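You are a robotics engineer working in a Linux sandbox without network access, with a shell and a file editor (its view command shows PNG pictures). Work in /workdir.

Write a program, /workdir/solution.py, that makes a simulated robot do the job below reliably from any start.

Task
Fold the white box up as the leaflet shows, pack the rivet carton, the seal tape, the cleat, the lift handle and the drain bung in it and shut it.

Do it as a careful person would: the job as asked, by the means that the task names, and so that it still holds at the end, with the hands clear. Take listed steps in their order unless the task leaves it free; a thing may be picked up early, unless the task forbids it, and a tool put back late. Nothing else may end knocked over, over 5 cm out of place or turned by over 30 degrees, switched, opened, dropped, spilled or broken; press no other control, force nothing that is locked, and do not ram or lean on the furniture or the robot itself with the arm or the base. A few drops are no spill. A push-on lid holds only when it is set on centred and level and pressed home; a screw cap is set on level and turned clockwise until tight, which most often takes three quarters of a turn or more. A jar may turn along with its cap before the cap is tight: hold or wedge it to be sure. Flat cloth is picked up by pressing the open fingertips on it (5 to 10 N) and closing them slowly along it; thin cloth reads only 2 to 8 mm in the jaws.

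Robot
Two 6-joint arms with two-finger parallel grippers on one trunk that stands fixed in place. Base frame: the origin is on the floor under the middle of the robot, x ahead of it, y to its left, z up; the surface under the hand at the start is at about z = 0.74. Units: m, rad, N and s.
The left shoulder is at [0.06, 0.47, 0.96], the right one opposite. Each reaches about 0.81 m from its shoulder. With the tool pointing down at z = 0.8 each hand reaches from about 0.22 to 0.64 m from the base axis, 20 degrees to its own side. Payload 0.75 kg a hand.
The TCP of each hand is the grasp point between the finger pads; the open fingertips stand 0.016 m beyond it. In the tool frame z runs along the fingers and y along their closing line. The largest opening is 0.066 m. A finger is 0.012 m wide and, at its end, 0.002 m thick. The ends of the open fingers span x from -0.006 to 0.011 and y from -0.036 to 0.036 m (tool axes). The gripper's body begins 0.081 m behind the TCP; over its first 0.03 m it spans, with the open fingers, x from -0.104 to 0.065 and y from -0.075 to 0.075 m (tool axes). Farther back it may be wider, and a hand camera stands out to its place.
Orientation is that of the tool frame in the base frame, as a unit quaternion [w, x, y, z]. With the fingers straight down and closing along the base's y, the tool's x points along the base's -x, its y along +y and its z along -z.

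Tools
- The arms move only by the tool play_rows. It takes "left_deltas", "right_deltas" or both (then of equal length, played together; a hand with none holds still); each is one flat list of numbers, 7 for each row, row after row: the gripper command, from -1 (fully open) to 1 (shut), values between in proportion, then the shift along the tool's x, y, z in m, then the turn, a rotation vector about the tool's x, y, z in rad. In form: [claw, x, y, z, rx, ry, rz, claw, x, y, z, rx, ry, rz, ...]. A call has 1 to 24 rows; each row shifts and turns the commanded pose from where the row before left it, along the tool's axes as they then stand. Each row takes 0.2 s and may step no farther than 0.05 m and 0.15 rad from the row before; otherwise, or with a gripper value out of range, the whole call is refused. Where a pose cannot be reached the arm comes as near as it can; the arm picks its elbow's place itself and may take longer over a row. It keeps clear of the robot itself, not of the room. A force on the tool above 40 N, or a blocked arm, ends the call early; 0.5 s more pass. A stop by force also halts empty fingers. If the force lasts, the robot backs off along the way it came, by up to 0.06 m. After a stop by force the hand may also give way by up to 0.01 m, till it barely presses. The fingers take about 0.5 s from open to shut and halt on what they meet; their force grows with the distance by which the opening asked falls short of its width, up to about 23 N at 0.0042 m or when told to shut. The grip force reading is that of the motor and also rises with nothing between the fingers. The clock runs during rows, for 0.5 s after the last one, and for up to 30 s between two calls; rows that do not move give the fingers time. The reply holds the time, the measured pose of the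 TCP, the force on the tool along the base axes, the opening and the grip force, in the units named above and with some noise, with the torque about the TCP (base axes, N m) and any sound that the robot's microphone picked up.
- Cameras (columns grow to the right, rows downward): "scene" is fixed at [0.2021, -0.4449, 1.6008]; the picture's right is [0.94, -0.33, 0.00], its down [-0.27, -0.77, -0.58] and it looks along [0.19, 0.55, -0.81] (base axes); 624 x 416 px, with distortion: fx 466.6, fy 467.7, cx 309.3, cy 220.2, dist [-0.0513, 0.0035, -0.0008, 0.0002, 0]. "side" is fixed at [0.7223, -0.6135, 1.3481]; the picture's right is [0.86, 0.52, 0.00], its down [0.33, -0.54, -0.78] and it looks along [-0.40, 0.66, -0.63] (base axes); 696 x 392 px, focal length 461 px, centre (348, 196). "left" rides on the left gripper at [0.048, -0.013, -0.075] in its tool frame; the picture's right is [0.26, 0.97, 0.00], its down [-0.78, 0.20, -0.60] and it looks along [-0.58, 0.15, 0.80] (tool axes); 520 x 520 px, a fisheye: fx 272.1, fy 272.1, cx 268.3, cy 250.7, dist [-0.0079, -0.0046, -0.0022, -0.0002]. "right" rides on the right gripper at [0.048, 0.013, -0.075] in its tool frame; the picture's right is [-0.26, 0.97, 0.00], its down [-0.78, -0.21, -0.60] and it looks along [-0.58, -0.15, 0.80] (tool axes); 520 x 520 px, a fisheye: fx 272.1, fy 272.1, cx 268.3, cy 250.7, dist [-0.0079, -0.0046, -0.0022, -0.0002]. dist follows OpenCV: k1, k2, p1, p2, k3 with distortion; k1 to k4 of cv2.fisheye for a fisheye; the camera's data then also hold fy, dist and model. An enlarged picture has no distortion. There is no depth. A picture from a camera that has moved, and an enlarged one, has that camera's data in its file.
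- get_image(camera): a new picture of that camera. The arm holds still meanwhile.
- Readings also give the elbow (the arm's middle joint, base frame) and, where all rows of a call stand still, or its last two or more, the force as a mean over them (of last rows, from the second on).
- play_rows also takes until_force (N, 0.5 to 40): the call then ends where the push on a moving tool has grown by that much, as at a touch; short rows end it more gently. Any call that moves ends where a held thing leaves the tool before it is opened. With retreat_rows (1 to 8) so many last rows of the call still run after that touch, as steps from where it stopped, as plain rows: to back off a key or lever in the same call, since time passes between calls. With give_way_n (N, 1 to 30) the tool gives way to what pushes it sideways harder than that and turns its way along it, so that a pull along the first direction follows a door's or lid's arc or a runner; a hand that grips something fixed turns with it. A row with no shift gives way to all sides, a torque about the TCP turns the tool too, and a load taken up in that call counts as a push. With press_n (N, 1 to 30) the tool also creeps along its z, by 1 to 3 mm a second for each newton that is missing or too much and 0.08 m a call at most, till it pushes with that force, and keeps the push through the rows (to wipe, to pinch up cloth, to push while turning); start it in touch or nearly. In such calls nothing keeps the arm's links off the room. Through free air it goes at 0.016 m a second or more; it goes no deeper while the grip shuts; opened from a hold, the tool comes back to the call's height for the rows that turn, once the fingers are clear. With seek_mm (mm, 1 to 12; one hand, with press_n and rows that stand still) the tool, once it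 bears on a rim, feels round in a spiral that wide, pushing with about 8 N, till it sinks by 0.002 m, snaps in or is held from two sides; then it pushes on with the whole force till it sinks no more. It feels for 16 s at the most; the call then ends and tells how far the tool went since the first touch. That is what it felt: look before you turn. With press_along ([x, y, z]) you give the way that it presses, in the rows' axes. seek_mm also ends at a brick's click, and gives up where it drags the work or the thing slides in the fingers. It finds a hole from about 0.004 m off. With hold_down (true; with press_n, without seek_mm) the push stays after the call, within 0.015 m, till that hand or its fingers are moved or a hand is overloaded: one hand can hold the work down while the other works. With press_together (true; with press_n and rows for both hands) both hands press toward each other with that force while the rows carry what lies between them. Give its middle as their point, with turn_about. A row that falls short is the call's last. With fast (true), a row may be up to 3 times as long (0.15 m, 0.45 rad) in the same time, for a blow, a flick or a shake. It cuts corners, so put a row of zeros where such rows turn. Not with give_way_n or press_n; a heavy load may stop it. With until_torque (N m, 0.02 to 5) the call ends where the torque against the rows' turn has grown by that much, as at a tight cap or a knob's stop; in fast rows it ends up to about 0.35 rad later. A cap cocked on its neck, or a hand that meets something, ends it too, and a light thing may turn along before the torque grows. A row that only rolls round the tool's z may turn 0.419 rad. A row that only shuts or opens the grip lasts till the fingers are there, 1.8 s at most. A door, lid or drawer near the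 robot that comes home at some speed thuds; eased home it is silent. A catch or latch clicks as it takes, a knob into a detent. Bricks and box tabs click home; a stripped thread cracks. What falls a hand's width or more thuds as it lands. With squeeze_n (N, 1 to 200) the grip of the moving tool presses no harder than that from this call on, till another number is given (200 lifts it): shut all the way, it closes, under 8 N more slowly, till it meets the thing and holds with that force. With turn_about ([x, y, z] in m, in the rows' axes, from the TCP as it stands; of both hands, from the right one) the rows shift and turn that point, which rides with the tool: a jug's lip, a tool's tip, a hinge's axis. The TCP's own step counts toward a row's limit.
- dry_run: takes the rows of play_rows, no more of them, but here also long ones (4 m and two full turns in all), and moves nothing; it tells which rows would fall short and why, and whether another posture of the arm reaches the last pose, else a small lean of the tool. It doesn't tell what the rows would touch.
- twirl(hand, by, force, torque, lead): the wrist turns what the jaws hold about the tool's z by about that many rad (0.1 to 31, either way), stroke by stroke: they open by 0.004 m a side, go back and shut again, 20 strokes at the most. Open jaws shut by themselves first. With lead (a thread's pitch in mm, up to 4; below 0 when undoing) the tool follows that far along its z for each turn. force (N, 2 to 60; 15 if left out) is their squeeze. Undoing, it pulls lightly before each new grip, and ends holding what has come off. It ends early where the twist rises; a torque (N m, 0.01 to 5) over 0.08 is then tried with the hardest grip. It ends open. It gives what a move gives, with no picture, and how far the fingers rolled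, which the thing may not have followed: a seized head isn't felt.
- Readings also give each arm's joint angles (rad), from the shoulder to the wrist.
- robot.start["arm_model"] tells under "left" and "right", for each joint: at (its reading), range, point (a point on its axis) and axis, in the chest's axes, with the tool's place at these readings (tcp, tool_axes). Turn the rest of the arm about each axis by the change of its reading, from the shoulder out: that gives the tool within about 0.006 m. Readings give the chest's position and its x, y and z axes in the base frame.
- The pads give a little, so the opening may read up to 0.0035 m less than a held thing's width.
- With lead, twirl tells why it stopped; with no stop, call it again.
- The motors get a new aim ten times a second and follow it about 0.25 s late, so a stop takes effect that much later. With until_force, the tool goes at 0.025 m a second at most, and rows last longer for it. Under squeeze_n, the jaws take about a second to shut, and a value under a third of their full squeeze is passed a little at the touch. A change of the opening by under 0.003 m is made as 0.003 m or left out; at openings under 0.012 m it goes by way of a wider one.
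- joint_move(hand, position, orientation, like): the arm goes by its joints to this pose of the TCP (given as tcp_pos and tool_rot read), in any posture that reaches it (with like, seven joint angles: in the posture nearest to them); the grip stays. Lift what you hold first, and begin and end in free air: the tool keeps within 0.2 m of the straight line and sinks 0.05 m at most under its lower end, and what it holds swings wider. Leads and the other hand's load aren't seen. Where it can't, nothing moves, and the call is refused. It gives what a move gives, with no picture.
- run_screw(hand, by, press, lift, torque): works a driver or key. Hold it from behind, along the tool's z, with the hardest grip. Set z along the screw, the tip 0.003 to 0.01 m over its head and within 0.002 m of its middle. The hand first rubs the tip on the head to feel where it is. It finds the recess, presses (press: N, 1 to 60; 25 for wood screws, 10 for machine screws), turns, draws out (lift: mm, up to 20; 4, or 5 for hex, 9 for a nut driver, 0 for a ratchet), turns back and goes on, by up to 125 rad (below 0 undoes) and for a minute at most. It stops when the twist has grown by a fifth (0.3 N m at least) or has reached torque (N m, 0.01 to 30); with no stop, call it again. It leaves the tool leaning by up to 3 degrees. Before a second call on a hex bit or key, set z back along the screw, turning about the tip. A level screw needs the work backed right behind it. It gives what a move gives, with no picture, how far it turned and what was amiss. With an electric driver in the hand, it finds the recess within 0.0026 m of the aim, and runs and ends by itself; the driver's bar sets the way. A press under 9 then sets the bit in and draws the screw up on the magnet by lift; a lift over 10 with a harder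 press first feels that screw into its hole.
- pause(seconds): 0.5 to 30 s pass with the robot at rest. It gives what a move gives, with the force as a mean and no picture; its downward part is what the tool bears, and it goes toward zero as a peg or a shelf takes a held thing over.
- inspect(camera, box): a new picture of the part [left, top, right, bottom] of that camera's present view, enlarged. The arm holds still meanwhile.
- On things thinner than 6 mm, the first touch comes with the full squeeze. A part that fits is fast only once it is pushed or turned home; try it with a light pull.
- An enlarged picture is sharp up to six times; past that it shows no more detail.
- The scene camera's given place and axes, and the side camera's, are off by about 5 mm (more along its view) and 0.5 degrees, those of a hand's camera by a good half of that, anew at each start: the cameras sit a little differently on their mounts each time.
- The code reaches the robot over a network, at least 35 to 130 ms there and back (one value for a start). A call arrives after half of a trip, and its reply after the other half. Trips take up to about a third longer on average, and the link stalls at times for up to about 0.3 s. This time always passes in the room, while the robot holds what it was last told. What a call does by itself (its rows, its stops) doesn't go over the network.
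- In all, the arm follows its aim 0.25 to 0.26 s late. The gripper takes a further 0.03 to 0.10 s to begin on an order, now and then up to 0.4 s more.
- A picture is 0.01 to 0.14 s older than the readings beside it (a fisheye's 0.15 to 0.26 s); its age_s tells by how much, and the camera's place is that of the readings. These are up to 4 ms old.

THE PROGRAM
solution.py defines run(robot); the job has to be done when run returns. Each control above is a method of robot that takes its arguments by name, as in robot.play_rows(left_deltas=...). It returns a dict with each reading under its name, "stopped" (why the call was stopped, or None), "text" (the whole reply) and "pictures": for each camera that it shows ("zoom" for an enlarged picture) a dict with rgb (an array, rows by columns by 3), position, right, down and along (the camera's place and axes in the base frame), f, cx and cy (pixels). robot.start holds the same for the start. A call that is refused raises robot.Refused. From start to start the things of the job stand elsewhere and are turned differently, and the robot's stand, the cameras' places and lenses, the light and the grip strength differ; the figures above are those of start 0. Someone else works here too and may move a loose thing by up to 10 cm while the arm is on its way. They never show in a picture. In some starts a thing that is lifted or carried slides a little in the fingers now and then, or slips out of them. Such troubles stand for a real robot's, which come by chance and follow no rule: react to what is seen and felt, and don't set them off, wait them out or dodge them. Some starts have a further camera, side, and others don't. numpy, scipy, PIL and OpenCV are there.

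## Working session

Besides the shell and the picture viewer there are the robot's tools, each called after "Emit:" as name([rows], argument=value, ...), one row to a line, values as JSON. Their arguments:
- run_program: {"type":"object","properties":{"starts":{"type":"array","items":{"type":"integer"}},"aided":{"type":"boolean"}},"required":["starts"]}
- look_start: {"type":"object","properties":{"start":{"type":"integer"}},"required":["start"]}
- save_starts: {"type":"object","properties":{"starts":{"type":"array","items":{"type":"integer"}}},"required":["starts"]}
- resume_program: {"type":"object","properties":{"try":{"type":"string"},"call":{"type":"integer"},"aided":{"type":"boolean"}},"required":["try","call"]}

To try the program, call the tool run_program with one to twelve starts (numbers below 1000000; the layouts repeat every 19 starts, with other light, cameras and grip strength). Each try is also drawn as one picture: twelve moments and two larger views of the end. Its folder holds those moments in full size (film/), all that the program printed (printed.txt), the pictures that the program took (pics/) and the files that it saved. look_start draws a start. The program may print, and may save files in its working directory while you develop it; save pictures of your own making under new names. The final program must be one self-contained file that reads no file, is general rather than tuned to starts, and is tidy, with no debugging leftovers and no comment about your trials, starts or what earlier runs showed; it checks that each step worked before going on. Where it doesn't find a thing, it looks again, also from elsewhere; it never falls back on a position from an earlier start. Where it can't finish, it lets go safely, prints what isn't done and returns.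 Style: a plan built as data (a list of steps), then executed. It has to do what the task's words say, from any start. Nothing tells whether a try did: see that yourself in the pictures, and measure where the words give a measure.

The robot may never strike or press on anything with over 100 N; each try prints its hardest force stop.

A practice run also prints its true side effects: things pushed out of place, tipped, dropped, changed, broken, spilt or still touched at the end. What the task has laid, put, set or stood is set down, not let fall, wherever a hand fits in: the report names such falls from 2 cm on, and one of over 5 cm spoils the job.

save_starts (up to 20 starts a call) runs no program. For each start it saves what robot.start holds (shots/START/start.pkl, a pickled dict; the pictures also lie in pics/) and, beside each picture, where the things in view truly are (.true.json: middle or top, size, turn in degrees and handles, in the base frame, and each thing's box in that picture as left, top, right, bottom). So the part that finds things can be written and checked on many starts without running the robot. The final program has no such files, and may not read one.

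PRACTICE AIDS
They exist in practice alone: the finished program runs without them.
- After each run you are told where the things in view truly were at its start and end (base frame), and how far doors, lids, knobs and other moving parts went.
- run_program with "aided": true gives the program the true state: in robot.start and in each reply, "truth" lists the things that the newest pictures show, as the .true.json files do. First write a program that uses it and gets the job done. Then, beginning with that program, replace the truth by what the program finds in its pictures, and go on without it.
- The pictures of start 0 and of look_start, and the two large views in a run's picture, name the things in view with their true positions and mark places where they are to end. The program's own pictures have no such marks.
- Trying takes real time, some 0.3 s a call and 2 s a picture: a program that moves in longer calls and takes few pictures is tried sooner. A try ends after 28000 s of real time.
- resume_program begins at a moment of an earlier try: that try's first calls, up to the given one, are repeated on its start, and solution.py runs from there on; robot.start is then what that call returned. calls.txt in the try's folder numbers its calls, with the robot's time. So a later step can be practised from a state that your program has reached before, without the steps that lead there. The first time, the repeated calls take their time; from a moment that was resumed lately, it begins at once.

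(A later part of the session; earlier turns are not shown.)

Emit:
resume_program(try="032_start8", call=210, aided=true)

```text
start 8: the program ran to its end; ended at 409 s after 13 calls; force stops 0; side effects: kit box front is still touched; kit box inner is still touched; picture: runs/034_start8/film.png
truly, at the start (base frame, m): white box middle [0.414, 0.066, 0.741], turned -7.0 degrees; rivet carton middle [0.511, -0.313, 0.75], turned 100.0 degrees; white box inside top [0.415, 0.068, 0.743], turned -7.0 degrees; seal tape middle [0.511, -0.202, 0.749], turned 89.0 degrees; cleat middle [0.635, -0.118, 0.749], turned 175.0 degrees; lift handle middle [0.582, -0.198, 0.75], turned 102.0 degrees; drain bung middle [0.419, -0.19, 0.75], turned 17.0 degrees; lamp rocker middle [0.37, -0.38, 0.759], turned -87.0 degrees; voltmeter middle [0.455, -0.395, 0.754], turned -86.0 degrees; lamp rocker middle [0.37, -0.436, 0.759], turned -94.0 degrees; cube relay middle [0.53, -0.405, 0.758], turned -85.0 degrees; power outlet barrel middle [0.455, -0.47, 0.76], turned -90.0 degrees; lamp rocker middle [0.37, -0.492, 0.759], turned -88.0 degrees; white box left side middle [0.289, 0.081, 0.741], turned to 0.0 degrees (shut 90.0, open 0.0); cube relay middle [0.53, -0.471, 0.758], turned -93.0 degrees; white box left front ear middle [0.277, -0.021, 0.741], turned to -0.0 degrees (shut 90.0, open 0.0)
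truly, at the end (base frame, m): white box middle [0.404, 0.147, 0.741], turned -13.0 degrees; rivet carton middle [0.511, -0.313, 0.75], turned 100.0 degrees; white box inside top [0.405, 0.149, 0.743], turned -13.0 degrees; seal tape middle [0.511, -0.202, 0.749], turned 89.0 degrees; cleat middle [0.635, -0.118, 0.749], turned 175.0 degrees; lift handle middle [0.582, -0.198, 0.75], turned 102.0 degrees; drain bung middle [0.419, -0.19, 0.75], turned 17.0 degrees; white box front wall middle [0.388, 0.072, 0.766], turned to 88.7 degrees (shut 90.0, open 0.0); white box inner wall middle [0.391, 0.086, 0.768], turned to 70.3 degrees (shut 90.0, open 0.0); white box wall top middle [0.388, 0.075, 0.79], turned to 91.2 degrees (shut 90.0, open 0.0); white box right front ear middle [0.459, 0.06, 0.766], turned to 89.5 degrees (shut 90.0, open 0.0); white box left front ear middle [0.318, 0.091, 0.766], turned to 89.5 degrees (shut 90.0, open 0.0); white box left back ear middle [0.348, 0.236, 0.766], turned to 87.7 degrees (shut 90.0, open 0.0); white box right side middle [0.503, 0.125, 0.766], turned to 89.9 degrees (shut 90.0, open 0.0); white box right back ear middle [0.493, 0.204, 0.766], turned to 87.1 degrees (shut 90.0, open 0.0); white box left side middle [0.305, 0.169, 0.766], turned to 90.0 degrees (shut 90.0, open 0.0)
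truly, parts that move: white box left side turns from 90 (shut) to 0 (open) degrees: 0 at the start, 0 to 90 on the way, 90 at the end; white box left front ear turns from 90 (shut) to 0 (open) degrees: -0 at the start, -0 to 89.5 on the way, 89.5 at the end; white box inner wall turns from 90 (shut) to 0 (open) degrees: 1.3 at the start, 0.5 to 70.3 on the way, 70.3 at the end; white box wall top turns from 90 (shut) to 0 (open) degrees: 1.3 at the start, 0.4 to 97.5 on the way, 91.2 at the end; white box front wall turns from 90 (shut) to 0 (open) degrees: 51.7 at the start, 43.2 to 88.8 on the way, 88.7 at the end; white box back wall turns from 90 (shut) to 0 (open) degrees: 0 at the start, 0 to 0 on the way, 0 at the end; white box left back ear turns from 90 (shut) to 0 (open) degrees: 87.9 at the start, 87.7 to 87.9 on the way, 87.7 at the end; white box right back ear turns from 90 (shut) to 0 (open) degrees: 87.3 at the start, 87.1 to 87.3 on the way, 87.1 at the end
```

```bash
cd /workdir; W=230 bash dev/o.sh 4 360
```

```text
runs/034_start8
212 90 | r [  3.2 -61.7  37.5] e[ 3.2  0.4 -0.9] F[-1.4 -5.4  4.6] g63.9
    pic 213 box off [ 5 -1  1] -0 fbe=87 ffe=94 front=87 inner=14 nbe=88 near=88 nfe=89 top=81
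214 135 | r [  1.7 -70.6   8.3] e[ 1.7 -4.7 -8.5] F[-0.7 -5.7  6.3] g50.7
    pic 215 box off [ 5 -1  1] -0 fbe=87 ffe=90 front=88 inner=48 nbe=88 near=90 nfe=90 top=97
216 155 | r [  1.2 -71.7   5.2] e[ 1.2 -1.7 -6.9] F[-0.5 -2.8  8. ] g36.4
    pic 217 box off [ 5 -1  1] -0 fbe=87 ffe=90 front=89 inner=61 nbe=88 near=90 nfe=90 top=98
== snap 218 low t=404.2
219 shut | r [  0.6 -74.7   3.2] e[ 0.6 -1.7 -3.8] F[ 1.8  1.8 10.6] g23.8
    pic 220 box off [ 4 -9  2] -0 far=90 fbe=87 ffe=90 front=89 inner=68 nbe=88 near=90 nfe=90 top=93
221 shut | r [  0.7 -74.8   3.2] e[ 0.7 -1.8 -3.8] F[ 1.5  0.4 10.4] g23.5
    pic 222 box off [ 4 -9  1] -0 far=90 fbe=87 ffe=90 front=89 inner=70 nbe=88 near=90 nfe=90 top=91
    pic 223 box off [ 4 -9  1] -0 far=90 fbe=87 ffe=90 front=89 inner=70 nbe=88 near=90 nfe=90 top=91
== snap 223 end t=409.3
```

View /workdir/pics/a.png

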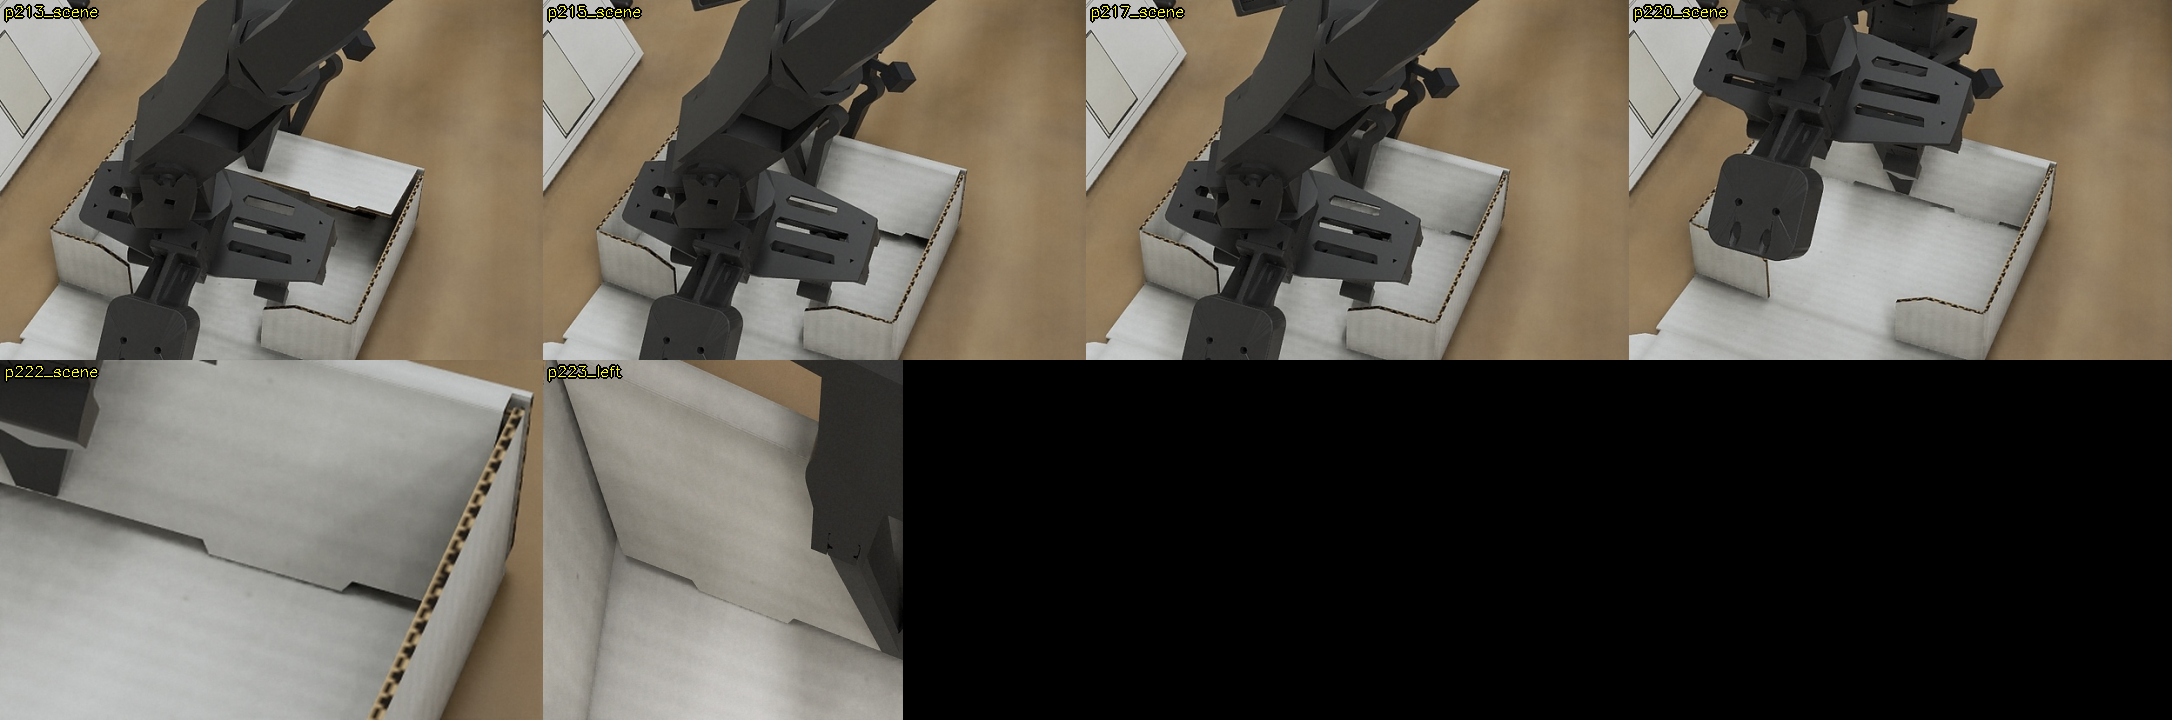

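```bash
cd /workdir; cat > dev/e14.py <<'EOF'
def experiment(j):
    rig=j.rig
    def rep(t):
        rig.wait(2); show(t,"right"); print('    grip',rig.reply['right_gripper_force']); peek(0,-60,0.13)
        return rig.gap("right")<0.012
    j.press(left=pin(j.box, 0, 40, 25, -90, 20, camera=0))
    rig.move(rest=1, right=at(j.box, (0, -71, 9), lean(17, 90), 180, 34))
    rep("unload")
    rig.move(rest=3, right=at(j.box, (0, -70, 9), lean(17, 90), 180, 0))
    if not rep("pinch"):
        rig.move(rest=3, right=at(j.box, (0, -73, 9), lean(17, 90), 180, 0, (0,-8,5)))
        if not rep("pull"):
            rig.move(rest=3, right=at(j.box, (0, -73, 9), lean(17, 90), 180, 0, (0,-14,10)))
            rep("pull more")
    rig.move(rest=2, right=rig.here("right"))
    rig.move(rest=2, right=rig.goal["right"].but(gap=0.04))
    rep("open")
EOF
python3 dev/mk.py e14 034 218; python3 dev/dry.py
```

```text
    grip 0.0
    grip 0.0
    grip 0.0
== end
cpu 0
```

Emit:
resume_program(try="034_start8", call=218, aided=true)

```text
start 8: the program ran to its end; ended at 409 s after 3 calls; force stops 0; side effects: kit box is still touched; kit box front is still touched; kit box inner is still touched; picture: runs/035_start8/film.png
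truly, at the start (base frame, m): white box middle [0.414, 0.066, 0.741], turned -7.0 degrees; rivet carton middle [0.511, -0.313, 0.75], turned 100.0 degrees; white box inside top [0.415, 0.068, 0.743], turned -7.0 degrees; seal tape middle [0.511, -0.202, 0.749], turned 89.0 degrees; cleat middle [0.635, -0.118, 0.749], turned 175.0 degrees; lift handle middle [0.582, -0.198, 0.75], turned 102.0 degrees; drain bung middle [0.419, -0.19, 0.75], turned 17.0 degrees; lamp rocker middle [0.37, -0.38, 0.759], turned -87.0 degrees; voltmeter middle [0.455, -0.395, 0.754], turned -86.0 degrees; lamp rocker middle [0.37, -0.436, 0.759], turned -94.0 degrees; cube relay middle [0.53, -0.405, 0.758], turned -85.0 degrees; power outlet barrel middle [0.455, -0.47, 0.76], turned -90.0 degrees; lamp rocker middle [0.37, -0.492, 0.759], turned -88.0 degrees; white box left side middle [0.289, 0.081, 0.741], turned to 0.0 degrees (shut 90.0, open 0.0); cube relay middle [0.53, -0.471, 0.758], turned -93.0 degrees; white box left front ear middle [0.277, -0.021, 0.741], turned to -0.0 degrees (shut 90.0, open 0.0)
truly, at the end (base frame, m): white box middle [0.403, 0.145, 0.741], turned -12.0 degrees; rivet carton middle [0.511, -0.313, 0.75], turned 100.0 degrees; white box inside top [0.404, 0.146, 0.743], turned -12.0 degrees; seal tape middle [0.511, -0.202, 0.749], turned 89.0 degrees; cleat middle [0.635, -0.118, 0.749], turned 175.0 degrees; lift handle middle [0.582, -0.198, 0.75], turned 102.0 degrees; drain bung middle [0.419, -0.19, 0.75], turned 17.0 degrees; white box inner wall middle [0.391, 0.088, 0.77], turned to 53.1 degrees (shut 90.0, open 0.0); white box front wall middle [0.387, 0.069, 0.766], turned to 88.4 degrees (shut 90.0, open 0.0); white box wall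 top middle [0.388, 0.072, 0.79], turned to 95.9 degrees (shut 90.0, open 0.0); white box back wall middle [0.424, 0.244, 0.742], turned to 0.0 degrees (shut 90.0, open 0.0); white box right front ear middle [0.459, 0.058, 0.766], turned to 89.5 degrees (shut 90.0, open 0.0); white box left back ear middle [0.347, 0.234, 0.765], turned to 85.3 degrees (shut 90.0, open 0.0); white box right back ear middle [0.491, 0.202, 0.766], turned to 87.2 degrees (shut 90.0, open 0.0); white box left front ear middle [0.318, 0.088, 0.766], turned to 89.6 degrees (shut 90.0, open 0.0); white box right side middle [0.502, 0.123, 0.766], turned to 89.9 degrees (shut 90.0, open 0.0)
truly, parts that move: white box left side turns from 90 (shut) to 0 (open) degrees: 0 at the start, 0 to 90 on the way, 90 at the end; white box left front ear turns from 90 (shut) to 0 (open) degrees: -0 at the start, -0 to 89.6 on the way, 89.6 at the end; white box inner wall turns from 90 (shut) to 0 (open) degrees: 1.3 at the start, 0.5 to 60.8 on the way, 53.1 at the end; white box wall top turns from 90 (shut) to 0 (open) degrees: 1.3 at the start, 0.4 to 97.5 on the way, 95.9 at the end; white box front wall turns from 90 (shut) to 0 (open) degrees: 51.7 at the start, 43.2 to 88.7 on the way, 88.4 at the end; white box back wall turns from 90 (shut) to 0 (open) degrees: 0 at the start, 0 to 0 on the way, 0 at the end; white box left back ear turns from 90 (shut) to 0 (open) degrees: 87.9 at the start, 85.3 to 87.9 on the way, 85.3 at the end; white box right back ear turns from 90 (shut) to 0 (open) degrees: 87.3 at the start, 87.2 to 87.3 on the way, 87.2 at the end
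```

```bash
cd /workdir; W=230 bash dev/o.sh 4 360
```

```text
runs/035_start8
  !! call 221 ['stopped in row 3 (right hand): the held thing left the tool; the commanded pose is now the measured one'] stopped in row 3 (right hand): the held thing left the tool; the commanded pose is now the measured one
  File "solution.py", line 1252, in experiment
    rig.move(rest=1, right=at(j.box, (0, -71, 9), lean(17, 90), 180, 34))
  File "solution.py", line 1232, in move_checked
    return _move(self, speed, rest, trims, squeeze, **paths)
  File "solution.py", line 736, in move
    raise Trouble(self.reply["stopped"] or "a hand could not reach")
<run_path>.Trouble: stopped in row 3 (right hand): the held thing left the tool; the commanded pose is now the measured one

== snap 221 end t=409.0ls: cannot access 'runs/035_start8/p[0-9]*.jpg': No such file or directory
Traceback (most recent call last):
  File "/workdir/dev/mont.py", line 14, in <module>
    if __name__=='__main__': mont(sys.argv[3:],int(sys.argv[1]),int(sys.argv[2]))
                             ~~~~^^^^^^^^^^^^^^^^^^^^^^^^^^^^^^^^^^^^^^^^^^^^^^^^
  File "/workdir/dev/mont.py", line 12, in mont
    W=max(r.shape[1] for r in rows)
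ValueError: max() iterable argument is empty
```

```bash
cd /workdir; cat > /tmp/e.py <<'EOF'
exec(open('/workdir/dev/ed.py').read())
ed('base','import itertools\n','import itertools\nimport re\n')
put('rig','''
    def stations(self, paths, speed):
        """The hands' goals row by row; a hand whose list is shorter waits at its last."""
        out = [{h: self.goal[h] for h in paths}]
        for k in range(max(map(len, paths.values()))):
            ends = {h: path[min(k, len(path) - 1)] for h, path in paths.items()}
            legs = {h: (out[-1][h], g.but(gap=out[-1][h].gap if g.gap is None else g.gap)) for h, g in ends.items()}
            n = int(np.ceil(max(max(np.linalg.norm(b.p - a.p) / (0.2 * speed), np.linalg.norm(b.push - a.push) / 6,
                                    np.linalg.norm(rotv(a.r.T @ b.r)) / 0.13, 1) for a, b in legs.values())))
            out += [{h: a.towards(b, j / n) for h, (a, b) in legs.items()} for j in range(1, n + 1)]
        return out[1:]

    def move(self, speed=0.1, rest=0, trims=None, squeeze=200, **paths):
        """Lead the hands through their goals together."""
        todo = self.stations({h: p if isinstance(p, list) else [p] for h, p in paths.items()}, speed)
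        todo += todo[-1:] * rest
        q = {h: self.joints_for(h, self.goal[h].but(self.trim[h])) for h in paths}
        self.trim.update(trims or {})
        while todo:
            rows, done = {h + "_deltas": [] for h in paths}, min(len(todo), 24)
            for station, h in itertools.product(todo[:done], paths):
                row, q[h] = self.row(h, station[h], q[h])
                rows[h + "_deltas"] += row
            self.reply = self.robot.play_rows(squeeze_n=squeeze, **rows)
            stop = self.reply["stopped"]
            if stop:
                for h in paths:
                    self.aims[h], self.goal[h] = read_pose(self.reply, h), self.here(h)
                if "left the tool" not in stop:
                    raise Trouble(stop)
                done = int(re.search(r"row (\\d+)|$", stop).group(1) or done)
            self.goal.update(todo[done - 1])
            todo = todo[done:]
''')
EOF
python3 /tmp/e.py; cat > dev/e14.py <<'EOF'
def experiment(j):
    rig=j.rig
    def rep(t):
        rig.wait(2); show(t,"right"); print('    grip',rig.reply['right_gripper_force']); peek(0,-60,0.13)
        return rig.gap("right")<0.012
    rig.aims["right"]=read_pose(rig.reply,"right"); a=rig.aims["right"].copy()
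    j.box.t=j.box.t@pose([0.004,-0.011,0],np.eye(3))
    rep("stopped")
    rig.move(rest=1, right=at(j.box, (0, -65, 9), lean(17, 90), 180, 38))
    rep("unload")
    rig.move(rest=3, right=at(j.box, (0, -70, 9), lean(17, 90), 180, 0))
    if not rep("pinch"):
        rig.move(rest=3, right=at(j.box, (0, -73, 9), lean(17, 90), 180, 0, (0,-8,5)))
        if not rep("pull"):
            rig.move(rest=3, right=at(j.box, (0, -73, 9), lean(17, 90), 180, 0, (0,-14,10)))
            rep("pull more")
    rig.move(rest=2, right=rig.here("right"))
    rig.move(rest=2, right=rig.goal["right"].but(gap=0.04))
    rep("open")
    j.lift("right",by=0.07); rep("free")
EOF
python3 dev/mk.py e14 035 221; python3 dev/dry.py
```

```text
    grip 4.0
    grip 4.0
    grip 4.0
    grip 4.0
    grip 4.0
== end
cpu 0
```

Emit:
resume_program(try="035_start8", call=221, aided=true)

```text
start 8: the program ran to its end; ended at 438 s after 21 calls; force stops 0; side effects: none; picture: runs/036_start8/film.png
truly, at the start (base frame, m): white box middle [0.414, 0.066, 0.741], turned -7.0 degrees; rivet carton middle [0.511, -0.313, 0.75], turned 100.0 degrees; white box inside top [0.415, 0.068, 0.743], turned -7.0 degrees; seal tape middle [0.511, -0.202, 0.749], turned 89.0 degrees; cleat middle [0.635, -0.118, 0.749], turned 175.0 degrees; lift handle middle [0.582, -0.198, 0.75], turned 102.0 degrees; drain bung middle [0.419, -0.19, 0.75], turned 17.0 degrees; lamp rocker middle [0.37, -0.38, 0.759], turned -87.0 degrees; voltmeter middle [0.455, -0.395, 0.754], turned -86.0 degrees; lamp rocker middle [0.37, -0.436, 0.759], turned -94.0 degrees; cube relay middle [0.53, -0.405, 0.758], turned -85.0 degrees; power outlet barrel middle [0.455, -0.47, 0.76], turned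 -90.0 degrees; lamp rocker middle [0.37, -0.492, 0.759], turned -88.0 degrees; white box left side middle [0.289, 0.081, 0.741], turned to 0.0 degrees (shut 90.0, open 0.0); cube relay middle [0.53, -0.471, 0.758], turned -93.0 degrees; white box left front ear middle [0.277, -0.021, 0.741], turned to -0.0 degrees (shut 90.0, open 0.0)
truly, at the end (base frame, m): white box middle [0.405, 0.138, 0.742], turned -10.0 degrees; rivet carton middle [0.511, -0.313, 0.75], turned 100.0 degrees; white box inside top [0.406, 0.14, 0.743], turned -10.0 degrees; seal tape middle [0.511, -0.202, 0.749], turned 89.0 degrees; cleat middle [0.635, -0.118, 0.749], turned 175.0 degrees; lift handle middle [0.582, -0.198, 0.75], turned 102.0 degrees; drain bung middle [0.419, -0.19, 0.75], turned 17.0 degrees; white box back wall middle [0.423, 0.238, 0.742], turned to -0.0 degrees (shut 90.0, open 0.0); white box left back ear middle [0.346, 0.225, 0.766], turned to 87.0 degrees (shut 90.0, open 0.0); white box right back ear middle [0.493, 0.199, 0.768], turned to 87.1 degrees (shut 90.0, open 0.0); white box inner wall middle [0.391, 0.056, 0.8], turned to 39.7 degrees (shut 90.0, open 0.0); white box wall top middle [0.387, 0.035, 0.784], turned to 55.9 degrees (shut 90.0, open 0.0); white box left side middle [0.306, 0.156, 0.766], turned to 90.6 degrees (shut 90.0, open 0.0); white box right side middle [0.507, 0.12, 0.766], turned to 86.1 degrees (shut 90.0, open 0.0); white box front wall middle [0.389, 0.048, 0.761], turned to 52.5 degrees (shut 90.0, open 0.0); white box lid middle [0.44, 0.333, 0.742], turned to 0.0 degrees (shut 90.0, open 0.0)
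truly, parts that move: white box left side turns from 90 (shut) to 0 (open) degrees: 0 at the start, 0 to 91 on the way, 90.6 at the end; white box left front ear turns from 90 (shut) to 0 (open) degrees: -0 at the start, -0 to 89.1 on the way, 89.1 at the end; white box front wall turns from 90 (shut) to 0 (open) degrees: 88.5 at the start, 52.5 to 88.8 on the way, 52.5 at the end; white box inner wall turns from 90 (shut) to 0 (open) degrees: 54.7 at the start, 39.7 to 73.6 on the way, 39.7 at the end; white box wall top turns from 90 (shut) to 0 (open) degrees: 96.3 at the start, 55.9 to 96.3 on the way, 55.9 at the end; white box right side turns from 90 (shut) to 0 (open) degrees: 90 at the start, 86.1 to 90 on the way, 86.1 at the end; white box left back ear turns from 90 (shut) to 0 (open) degrees: 87.8 at the start, 85.3 to 87.8 on the way, 87 at the end; white box right back ear turns from 90 (shut) to 0 (open) degrees: 87.2 at the start, 87.1 to 87.2 on the way, 87.1 at the end
```

```bash
cd /workdir; W=230 bash dev/o.sh 4 360
```

```text
runs/036_start8
222 stopped | r [ -2.8 -62.2   4.7] e[-0.1 -0.4 -0.2] F[-1.1 -1.8  2.8] g33.7
    grip 2.6
    pic 223 box off [ 0 -1  1] 1 far=90 fbe=87 front=88 inner=54 nbe=85 near=91 top=96
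225 unload | r [ -1.7 -60.4  18.4] e[-1.7  4.6  9.4] F[ 2.6 11.1 -5. ] g38.8
    grip 3.2
    pic 226 box off [ 1 -2  8] 1 tilt 5 back=4 far=90 fbe=87 front=88 inner=49 nbe=87 near=91 top=93
228 pinch | r [ -0.7 -66.3  17.9] e[-0.7  3.7  8.9] F[ 3.3 11.9 -5.7] g24.5
    grip 23.5
    pic 229 box off [ 2 -1  8] 1 tilt 5 back=5 far=90 fbe=87 front=89 inner=64 nbe=87 near=91 top=95
231 pull | r [ -1.7 -72.3  21. ] e[-1.7  0.7 12. ] F[ 3.8 14.2 -6.7] g24.1
    grip 22.2
    pic 232 box off [ 0 -8 10] 2 tilt 6 back=6 far=90 fbe=87 front=89 inner=67 nbe=87 near=91 top=94
234 pull more | r [ -1.4 -76.9  24.3] e[-1.4 -3.9 15.3] F[ 0.2  4.5 -5.5] g24.1
    grip 21.6
    pic 235 box off [  0 -12  12] 2 tilt 8 back=7 far=90 fbe=87 front=89 inner=68 nbe=87 near=91 top=92
238 open | r [  2.3 -69.5  42.2] e[ 3.7  7.4 18. ] F[ 3.8  9.4 -2.7] g38.8
    grip 1.6
    pic 239 box off [ 2 -7  6] 3 tilt 3 back=2 far=90 fbe=87 front=80 inner=51 nbe=87 near=91 nfe=89 top=71
241 free | r [  3.4 -65.3 131.1] e[ 1.1  4.3 18.9] F[ 0.3 -0.1 -2.5] g41.1
    grip 0.1
    pic 242 box off [ 3 -7  2] 3 far=86 fbe=87 front=52 inner=40 nbe=87 near=91 top=56
== snap 242 end t=437.6
```

```bash
cd /workdir
cat > /tmp/e.py <<'EOF'
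exec(open('/workdir/dev/ed.py').read())
ed('rig','self.aims[h], self.goal[h] = read_pose(self.reply, h), self.here(h)','self.aims[h], self.goal[h] = fk(h, self.joints(h) - sag(h, self.joints(h))), self.here(h)')
put('moves','''
def wall_roll(box, angle, u, tilt, camera):
    """The far finger leads the inner wall over the top, through angle in all; the near one stays outside the wall."""
    up, v = polar(6.9, min(angle, 90)) + polar(37, angle) + polar(1.5 + 2.5 * (angle < 60), angle - 90)
    tilt = np.interp(angle, [60, 140], [25, tilt])
    gap = min(max(v + np.interp(angle, [90, 180], [18, 8]), 30 * (angle < 90)) / np.cos(np.radians(tilt)), 65)
    push = -UP * np.interp(angle, [40, 90], [0, 5])
    return at(box, (u, -76.5 + v, 50.6 + up), lean(tilt, 90), camera, gap, push, finger=90)


def wall_pinch(box, u, aside, camera, foot):
    """The jaws slantwise over the double wall, so that shutting them lifts its foot, which stands out by foot mm."""
    z = rx(np.radians(-20)) @ lean(aside, 0)
    return at(box, (u, -68 + foot, 8 + 0.1 * abs(aside)), z, camera, 26 + 1.2 * foot, finger=90)
''')
EOF
python3 /tmp/e.py; cat > /tmp/t.py <<'EOF'
exec(open('/workdir/dev/load.py').read())
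j,_=load('032',210); rig=j.rig; b=j.box
res=[]
for ur,cr,tilt,ul,aside,cl in itertools.product((-70,-50),(0,180),(10,16),(30,50,70),(0,-15),(0,180)):
    P=dict(right=[wall_roll(b,150,ur,tilt,cr)],left=[wall_pinch(b,ul,aside,cl,30).but(UP*.06),wall_pinch(b,ul,aside,cl,30),wall_pinch(b,ul,aside,cl,0)])
    res.append((min(rig.rooms(right=P['right'][0],left=g)['the other arm'] for g in P['left']),ur,cr,tilt,ul,aside,cl,why(**P)))
for r in sorted(res)[::-1][:60:4]: print(round(r[0]*1000),r[1:])
EOF
python3 /tmp/t.py
```

```text
33 (-70, 0, 16, 70, -15, 180, 'left joints -0@2, right joints 7@0, right deck 18@0')
15 (-50, 0, 16, 70, -15, 180, 'left joints -0@2, right joints 5@0, the other arm 15@2')
11 (-70, 0, 10, 50, -15, 180, 'right joints 0@0, left joints 6@2, the other arm 11@2')
7 (-70, 0, 16, 70, 0, 180, 'right joints 7@0, the other arm 7@2, left joints 14@2')
2 (-50, 0, 16, 30, -15, 180, 'the other arm 2@2, right joints 5@0, left joints 10@2')
-5 (-50, 0, 16, 70, 0, 180, 'the other arm -5@2, right joints 5@0, left joints 14@2')
-6 (-70, 180, 10, 70, -15, 180, 'the other arm -6@1, right joints -1@0, left joints -0@2')
-7 (-70, 180, 16, 70, -15, 0, 'the other arm -7@2, left joints 2@2, right joints 6@0')
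-9 (-50, 180, 10, 50, -15, 180, 'the other arm -9@1, right joints -3@0, left joints 6@2')
-9 (-50, 180, 10, 70, -15, 180, 'the other arm -9@1, right joints -3@0, left joints -0@2')
-10 (-70, 180, 10, 70, 0, 180, 'the other arm -10@0, right joints -1@0, left joints 14@2')
-11 (-70, 180, 10, 70, -15, 0, 'the other arm -11@2, right joints -1@0, left joints 2@2')
-11 (-70, 180, 16, 70, 0, 180, 'the other arm -11@0, right joints 6@0, left joints 14@2')
-13 (-50, 180, 16, 30, 0, 0, 'the other arm -13@2, right joints 5@0, left joints 8@1')
-13 (-50, 0, 16, 30, 0, 180, 'the other arm -13@1, right joints 5@0, left joints 21@2')
```

```bash
cd /workdir; cat > /tmp/e.py <<'EOF'
exec(open('/workdir/dev/ed.py').read())
put('moves','''
def wall_pinch(box, u, tilt, aside, gap):
    """The jaws slantwise over the double wall, so that shutting them lifts the inner wall's foot."""
    z = rx(np.radians(tilt)) @ lean(aside, 0)
    return at(box, (u, -70 + 0.3 * min(tilt, 0), 7 + 0.1 * aside + 0.2 * abs(tilt)), z, 180, gap)
''')
EOF
python3 /tmp/e.py; cat > dev/e14.py <<'EOF'
def experiment(j):
    rig=j.rig
    def rep(t):
        rig.wait(2); show(t,"right"); print('    grip',rig.reply['right_gripper_force']); peek(0,-60,0.13)
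        return true_angle('inner wall')>80
    j.box.t=j.box.t@pose([0.004,-0.004,0],np.eye(3))
    j.go("left",Goal([0.26,0.42,1.05],DOWN,OPEN))
    rig.move(rest=1, right=rig.here("right").but(gap=0.03))
    j.box.t[:2,3]+=[-0.03,-0.085]
    rig.move(right=wall_pinch(j.box,-3,5,15,30).but(-0.003*UP)); rep("dragged")
    rig.move(right=wall_pinch(j.box,-3,-12,35,36)); rig.settle("right",0.002); rep("tilted"); snap("tilted")
    for f in (12,16,20,200):
        rig.move(rest=5, squeeze=f, right=wall_pinch(j.box,-3,-12,35,0))
        if rep(f): break
    rig.move(rest=2, right=rig.goal["right"].but(gap=0.04))
    rep("open")
    j.lift("right",by=0.07); rep("free")
EOF
python3 dev/mk.py e14 034 218; sed -i 's/^Job.watch=show/def true_angle(n): return 0\nJob.watch=show/' dev/dry.py; python3 - <<'EOF'
s=open('/workdir/dev/dry.py').read()
print(s[-400:])
EOF
python3 dev/dry.py | grep -v grip
```

```text
3]).as_quat()
        self.reply.update({h+'_tcp_pos':t[:3,3],h+'_tool_rot':[w,x,y,z],h+'_grip_width':.035 if self.goal[h].gap==.03 else self.goal[h].gap})
def nothing(*a,**k): return []
def true_angle(n): return 0
Job.watch=show=peek=compare=Rig.wait=nothing
def snap(tag): print('==',tag)
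t0=time.time(); run(types.SimpleNamespace(start=None,Refused=Exception)); print('cpu',round(time.time()-t0))

== tilted
== end
cpu 0
```

Emit:
resume_program(try="034_start8", call=218, aided=true)

```text
start 8: the program ran to its end; ended at 442 s after 25 calls; force stops 0; side effects: none; picture: runs/037_start8/film.png
truly, at the start (base frame, m): white box middle [0.414, 0.066, 0.741], turned -7.0 degrees; rivet carton middle [0.511, -0.313, 0.75], turned 100.0 degrees; white box inside top [0.415, 0.068, 0.743], turned -7.0 degrees; seal tape middle [0.511, -0.202, 0.749], turned 89.0 degrees; cleat middle [0.635, -0.118, 0.749], turned 175.0 degrees; lift handle middle [0.582, -0.198, 0.75], turned 102.0 degrees; drain bung middle [0.419, -0.19, 0.75], turned 17.0 degrees; lamp rocker middle [0.37, -0.38, 0.759], turned -87.0 degrees; voltmeter middle [0.455, -0.395, 0.754], turned -86.0 degrees; lamp rocker middle [0.37, -0.436, 0.759], turned -94.0 degrees; cube relay middle [0.53, -0.405, 0.758], turned -85.0 degrees; power outlet barrel middle [0.455, -0.47, 0.76], turned -90.0 degrees; lamp rocker middle [0.37, -0.492, 0.759], turned -88.0 degrees; white box left side middle [0.289, 0.081, 0.741], turned to 0.0 degrees (shut 90.0, open 0.0); cube relay middle [0.53, -0.471, 0.758], turned -93.0 degrees; white box left front ear middle [0.277, -0.021, 0.741], turned to -0.0 degrees (shut 90.0, open 0.0)
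truly, at the end (base frame, m): white box middle [0.376, 0.066, 0.742], turned -13.0 degrees; rivet carton middle [0.511, -0.313, 0.75], turned 100.0 degrees; white box inside top [0.376, 0.067, 0.743], turned -13.0 degrees; seal tape middle [0.511, -0.202, 0.749], turned 89.0 degrees; cleat middle [0.635, -0.118, 0.749], turned 175.0 degrees; lift handle middle [0.582, -0.198, 0.75], turned 102.0 degrees; drain bung middle [0.419, -0.19, 0.75], turned 17.0 degrees; white box wall top middle [0.359, -0.006, 0.792], turned to 69.8 degrees (shut 90.0, open 0.0); white box inner wall middle [0.36, -0.002, 0.769], turned to 108.3 degrees (shut 90.0, open 0.0); white box front wall middle [0.358, -0.009, 0.766], turned to 89.8 degrees (shut 90.0, open 0.0); white box right front ear middle [0.429, -0.022, 0.766], turned to 89.6 degrees (shut 90.0, open 0.0); white box left side middle [0.277, 0.089, 0.766], turned to 89.9 degrees (shut 90.0, open 0.0); white box right side middle [0.475, 0.042, 0.766], turned to 89.4 degrees (shut 90.0, open 0.0); white box left back ear middle [0.321, 0.155, 0.766], turned to 87.6 degrees (shut 90.0, open 0.0); white box right back ear middle [0.465, 0.121, 0.766], turned to 87.0 degrees (shut 90.0, open 0.0); white box back wall middle [0.399, 0.164, 0.742], turned to -0.1 degrees (shut 90.0, open 0.0)
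truly, parts that move: white box left side turns from 90 (shut) to 0 (open) degrees: 0 at the start, 0 to 90 on the way, 89.9 at the end; white box left front ear turns from 90 (shut) to 0 (open) degrees: -0 at the start, -0 to -0 on the way, -0 at the end; white box front wall turns from 90 (shut) to 0 (open) degrees: 88.5 at the start, 88.5 to 90.5 on the way, 89.8 at the end; white box inner wall turns from 90 (shut) to 0 (open) degrees: 54.7 at the start, 53.3 to 110.2 on the way, 108.3 at the end; white box wall top turns from 90 (shut) to 0 (open) degrees: 96.3 at the start, 68.5 to 96.3 on the way, 69.8 at the end; white box right side turns from 90 (shut) to 0 (open) degrees: 90 at the start, 89.4 to 90.1 on the way, 89.4 at the end; white box left back ear turns from 90 (shut) to 0 (open) degrees: 87.8 at the start, 87.6 to 87.8 on the way, 87.6 at the end; white box right back ear turns from 90 (shut) to 0 (open) degrees: 87.2 at the start, 87 to 87.2 on the way, 87 at the end
```

```bash
cd /workdir; W=230 bash dev/o.sh 4 360
```

```text
runs/037_start8
  !! call 220 ['stopped in row 3 (right hand): the held thing left the tool; the commanded pose is now the measured one'] stopped in row 3 (right hand): the held thing left the tool; the commanded pose is now the measured one
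222 dragged | r [ -2.3 -69.2   6.6] e[0.7 0.8 0.1] F[ 2.2  7.4 -3. ] g30.9
    grip 2.2
    pic 223 box off [ 2 -6  2] -0 far=90 fbe=87 front=89 inner=57 nbe=88 near=90 top=96
227 tilted | r [ -2.7 -74.3  14.1] e[ 0.3 -0.7  1.2] F[ 0.8  6.  -1.3] g35.7
    grip 4.6
    pic 228 box off [  0 -12   4] -1 tilt 2 back=2 far=90 fbe=87 front=90 inner=53 nbe=88 near=90 top=96
== snap 228 tilted t=419.7
230 12 | r [ -2.8 -74.5  14. ] e[ 0.2 -0.9  1.1] F[0.5 7.5 0. ] g35.0
    grip 10.3
    pic 231 box off [  0 -12   4] -1 tilt 2 back=2 far=90 fbe=87 front=90 inner=56 nbe=88 near=90 top=94
233 16 | r [ -2.7 -74.6  14.5] e[ 0.3 -1.   1.6] F[-0.1  2.6  0.2] g27.2
    grip 12.2
    pic 234 box off [ 1 -8  5] -1 tilt 2 back=2 far=90 fbe=87 front=90 inner=72 nbe=88 near=90 top=88
236 20 | r [ -1.7 -74.4  17.5] e[ 1.3 -0.8  4.6] F[-0.4 -2.3  1.3] g9.9
    grip 18.5
    pic 237 box off [ 1 -1  6] -0 tilt 4 back=4 far=90 fbe=87 ffe=90 front=90 inner=110 nbe=88 near=90 top=70
239 open | r [ -2.3 -74.1  17.1] e[ 0.7 -0.5  4.2] F[ 0.5  3.9 -0.3] g39.8
    grip 0.1
    pic 240 box off [ 1 -1  2] -0 far=89 fbe=87 ffe=90 front=90 inner=108 nbe=88 near=90 top=70
242 free | r [ -2.6 -76.1  84.9] e[-0.2 -2.1 -2.2] F[ 0.3  3.8 -2.8] g39.8
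    grip 0.0
    pic 243 box off [ 1 -1  2] -0 far=89 fbe=87 ffe=90 front=90 inner=108 nbe=88 near=90 top=70
== snap 243 end t=441.5
```

View /workdir/pics/a.png

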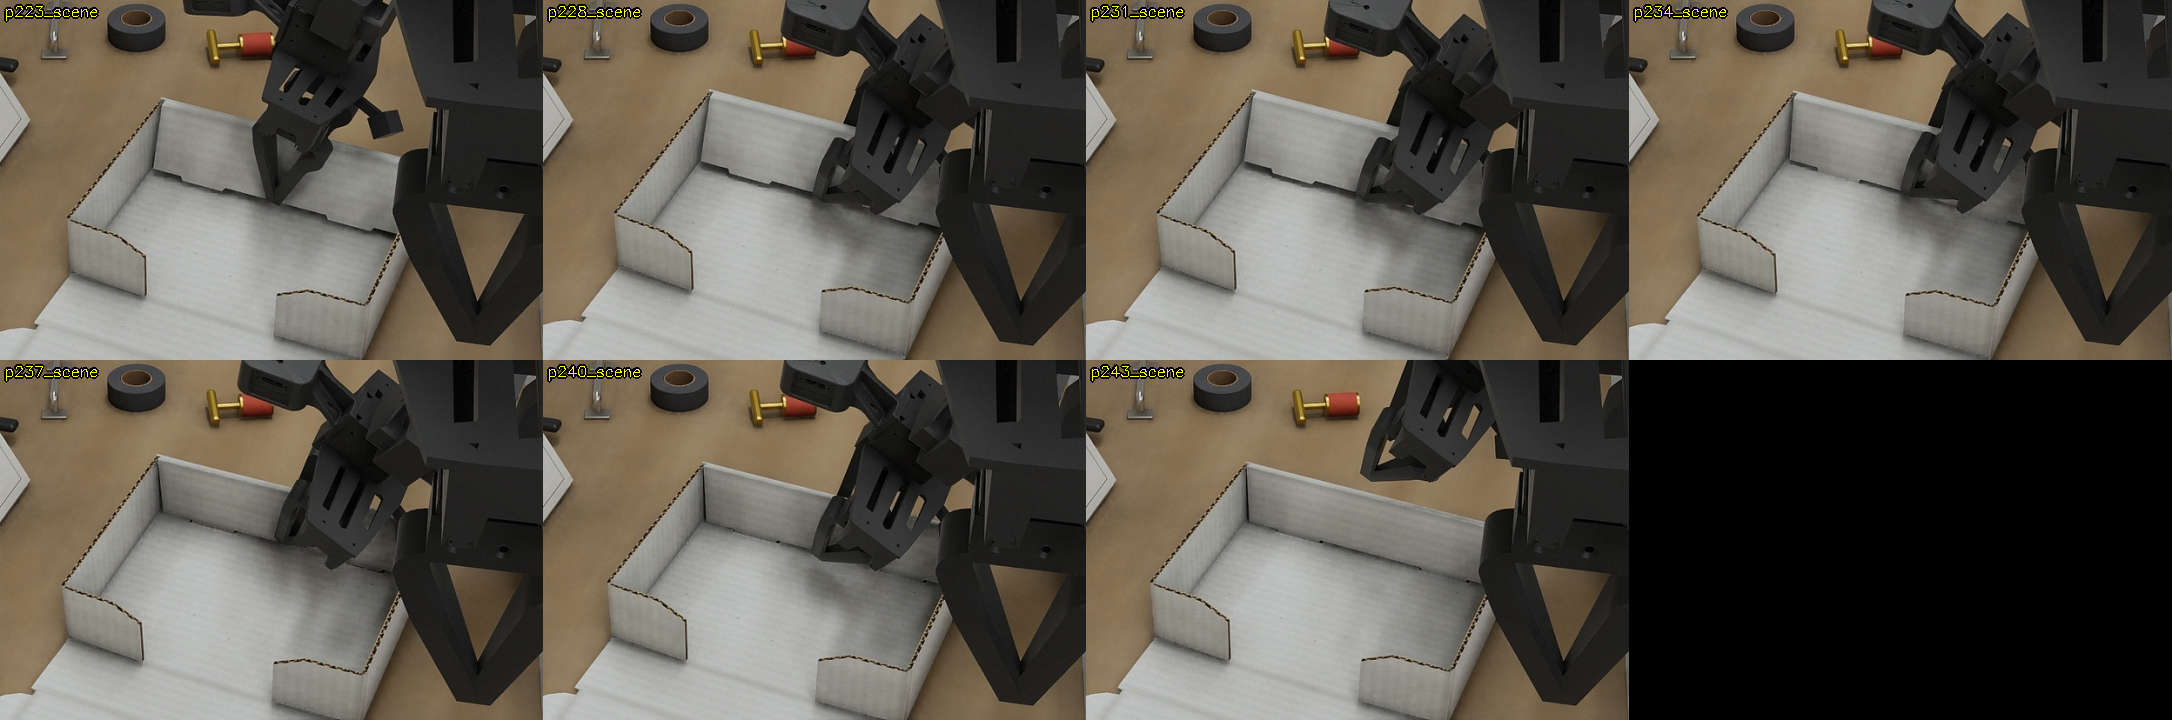

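```bash
cd /workdir; cat > dev/e14.py <<'EOF'
def experiment(j):
    rig=j.rig
    def rep(t):
        rig.wait(1); show(t,"right"); peek(0,-60,0.13); print('   ',[l for l in rig.reply['text'].split('\n') if 'sound' in l or 'click' in l])
    def g(f): return pin(j.box,-10,-72,10,90,f,40).but(UP*0.05)
    j.press(right=g(6)); rep(6)
    for f in (11,16,21,26):
        rig.move(rest=2,right=g(f)); rep(f)
    j.lift("right",by=0.04); rep("free")
EOF
python3 dev/mk.py e14 037 243; python3 dev/dry.py | tail -3
```

```text
    []
== end
cpu 0
```

Emit:
resume_program(try="037_start8", call=243, aided=true)

```text
start 8: the program ran to its end; ended at 464 s after 19 calls; force stops 0; side effects: none; picture: runs/038_start8/film.png
truly, at the start (base frame, m): white box middle [0.414, 0.066, 0.741], turned -7.0 degrees; rivet carton middle [0.511, -0.313, 0.75], turned 100.0 degrees; white box inside top [0.415, 0.068, 0.743], turned -7.0 degrees; seal tape middle [0.511, -0.202, 0.749], turned 89.0 degrees; cleat middle [0.635, -0.118, 0.749], turned 175.0 degrees; lift handle middle [0.582, -0.198, 0.75], turned 102.0 degrees; drain bung middle [0.419, -0.19, 0.75], turned 17.0 degrees; lamp rocker middle [0.37, -0.38, 0.759], turned -87.0 degrees; voltmeter middle [0.455, -0.395, 0.754], turned -86.0 degrees; lamp rocker middle [0.37, -0.436, 0.759], turned -94.0 degrees; cube relay middle [0.53, -0.405, 0.758], turned -85.0 degrees; power outlet barrel middle [0.455, -0.47, 0.76], turned -90.0 degrees; lamp rocker middle [0.37, -0.492, 0.759], turned -88.0 degrees; white box left side middle [0.289, 0.081, 0.741], turned to 0.0 degrees (shut 90.0, open 0.0); cube relay middle [0.53, -0.471, 0.758], turned -93.0 degrees; white box left front ear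 middle [0.277, -0.021, 0.741], turned to -0.0 degrees (shut 90.0, open 0.0)
truly, at the end (base frame, m): white box middle [0.376, 0.066, 0.742], turned -13.0 degrees; rivet carton middle [0.511, -0.313, 0.75], turned 100.0 degrees; white box inside top [0.376, 0.067, 0.743], turned -13.0 degrees; seal tape middle [0.511, -0.202, 0.749], turned 89.0 degrees; cleat middle [0.635, -0.118, 0.749], turned 175.0 degrees; lift handle middle [0.582, -0.198, 0.75], turned 102.0 degrees; drain bung middle [0.419, -0.19, 0.75], turned 17.0 degrees; white box wall top middle [0.358, -0.006, 0.792], turned to 70.3 degrees (shut 90.0, open 0.0); white box inner wall middle [0.359, -0.002, 0.769], turned to 106.9 degrees (shut 90.0, open 0.0); white box front wall middle [0.358, -0.009, 0.766], turned to 89.6 degrees (shut 90.0, open 0.0); white box right front ear middle [0.429, -0.023, 0.767], turned to 89.6 degrees (shut 90.0, open 0.0); white box left side middle [0.277, 0.089, 0.766], turned to 89.9 degrees (shut 90.0, open 0.0); white box right side middle [0.475, 0.042, 0.766], turned to 88.3 degrees (shut 90.0, open 0.0); white box left back ear middle [0.321, 0.155, 0.766], turned to 87.6 degrees (shut 90.0, open 0.0); white box right back ear middle [0.466, 0.121, 0.767], turned to 87.0 degrees (shut 90.0, open 0.0); white box back wall middle [0.399, 0.164, 0.742], turned to -0.0 degrees (shut 90.0, open 0.0)
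truly, parts that move: white box left side turns from 90 (shut) to 0 (open) degrees: 0 at the start, 0 to 90 on the way, 89.9 at the end; white box left front ear turns from 90 (shut) to 0 (open) degrees: -0 at the start, -0 to -0 on the way, -0 at the end; white box front wall turns from 90 (shut) to 0 (open) degrees: 88.5 at the start, 88.5 to 90.5 on the way, 89.6 at the end; white box inner wall turns from 90 (shut) to 0 (open) degrees: 54.7 at the start, 53.3 to 110.2 on the way, 106.9 at the end; white box wall top turns from 90 (shut) to 0 (open) degrees: 96.3 at the start, 68.5 to 96.3 on the way, 70.3 at the end; white box right side turns from 90 (shut) to 0 (open) degrees: 90 at the start, 88.3 to 90.1 on the way, 88.3 at the end; white box left back ear turns from 90 (shut) to 0 (open) degrees: 87.8 at the start, 87.6 to 87.8 on the way, 87.6 at the end; white box right back ear turns from 90 (shut) to 0 (open) degrees: 87.2 at the start, 87 to 87.2 on the way, 87 at the end
```

```bash
cd /workdir; W=230 bash dev/o.sh | grep -v '\[\]'
```

```text
runs/038_start8
246 6 | r [ -9.6 -76.1  53.2] e[ 0.4 -4.1 -0.7] F[-2.  -5.6 11.5] g39.8
    pic 247 box off [ 1 -1  1] -0 far=89 fbe=87 ffe=90 front=90 inner=108 nbe=88 near=90 top=70
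249 11 | r [ -9.5 -75.9  53.1] e[ 0.5 -3.9 -0.8] F[-0.5 -0.8 17.7] g39.4
    pic 250 box off [ 1 -1  1] -0 far=88 fbe=87 ffe=90 front=90 inner=108 nbe=88 near=90 top=70
252 16 | r [ -9.5 -76.   53. ] e[ 0.5 -4.  -0.9] F[-1.5 -3.  20.3] g39.8
    pic 253 box off [ 1 -1  1] -0 far=88 fbe=87 ffe=90 front=90 inner=107 nbe=88 near=90 top=70
255 21 | r [ -9.5 -76.1  52.8] e[ 0.5 -4.1 -1.1] F[-1.1 -0.1 23.5] g39.4
    pic 256 box off [ 1 -1  1] -0 far=88 fbe=87 ffe=90 front=90 inner=107 nbe=88 near=90 top=70
258 26 | r [ -9.6 -76.1  52.7] e[ 0.4 -4.1 -1.2] F[-1.3 -0.8 26.7] g39.4
    pic 259 box off [ 1 -1  2] -0 far=88 fbe=87 ffe=90 front=90 inner=107 nbe=88 near=90 top=71
261 free | r [ -9.5 -78.3  90. ] e[ 0.1 -2.2 -2.7] F[ 1.1  3.  -2.6] g39.8
    pic 262 box off [ 1 -1  2] -0 far=88 fbe=87 ffe=90 front=90 inner=107 nbe=88 near=90 top=70
== snap 262 end t=464.4
```

```bash
cd /workdir; cat > dev/e14.py <<'EOF'
def experiment(j):
    rig=j.rig
    def rep(t):
        rig.wait(1); show(t,"right"); rig.look('scene', j.box.t[:3, 3] + rz(j.box.yaw) @ [.065,-.068,.005], .03)
        print('   ',rig.reply['right_gripper_force'],[true_angle(n) for n in ('front wall','wall top','inner wall')],[l for l in rig.reply['text'].split('\n') if 'sound' in l or 'click' in l])
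    rig.move(rest=5, right=wall_pinch(j.box,-3,-12,35,0)); rep('shut')
    rig.move(rest=2, right=wall_pinch(j.box,-3,-5,35,0).but(push=-8*UP)); rep('level')
    for f in (12,8,5,3):
        rig.move(rest=4, squeeze=f, right=rig.goal["right"]); rep(f)
    rig.move(rest=2, right=rig.here("right").but(gap=0.04))
    rep("open")
    j.lift("right",by=0.07); rep("free")
EOF
python3 dev/mk.py e14 037 228
```

```text
(no output)
```

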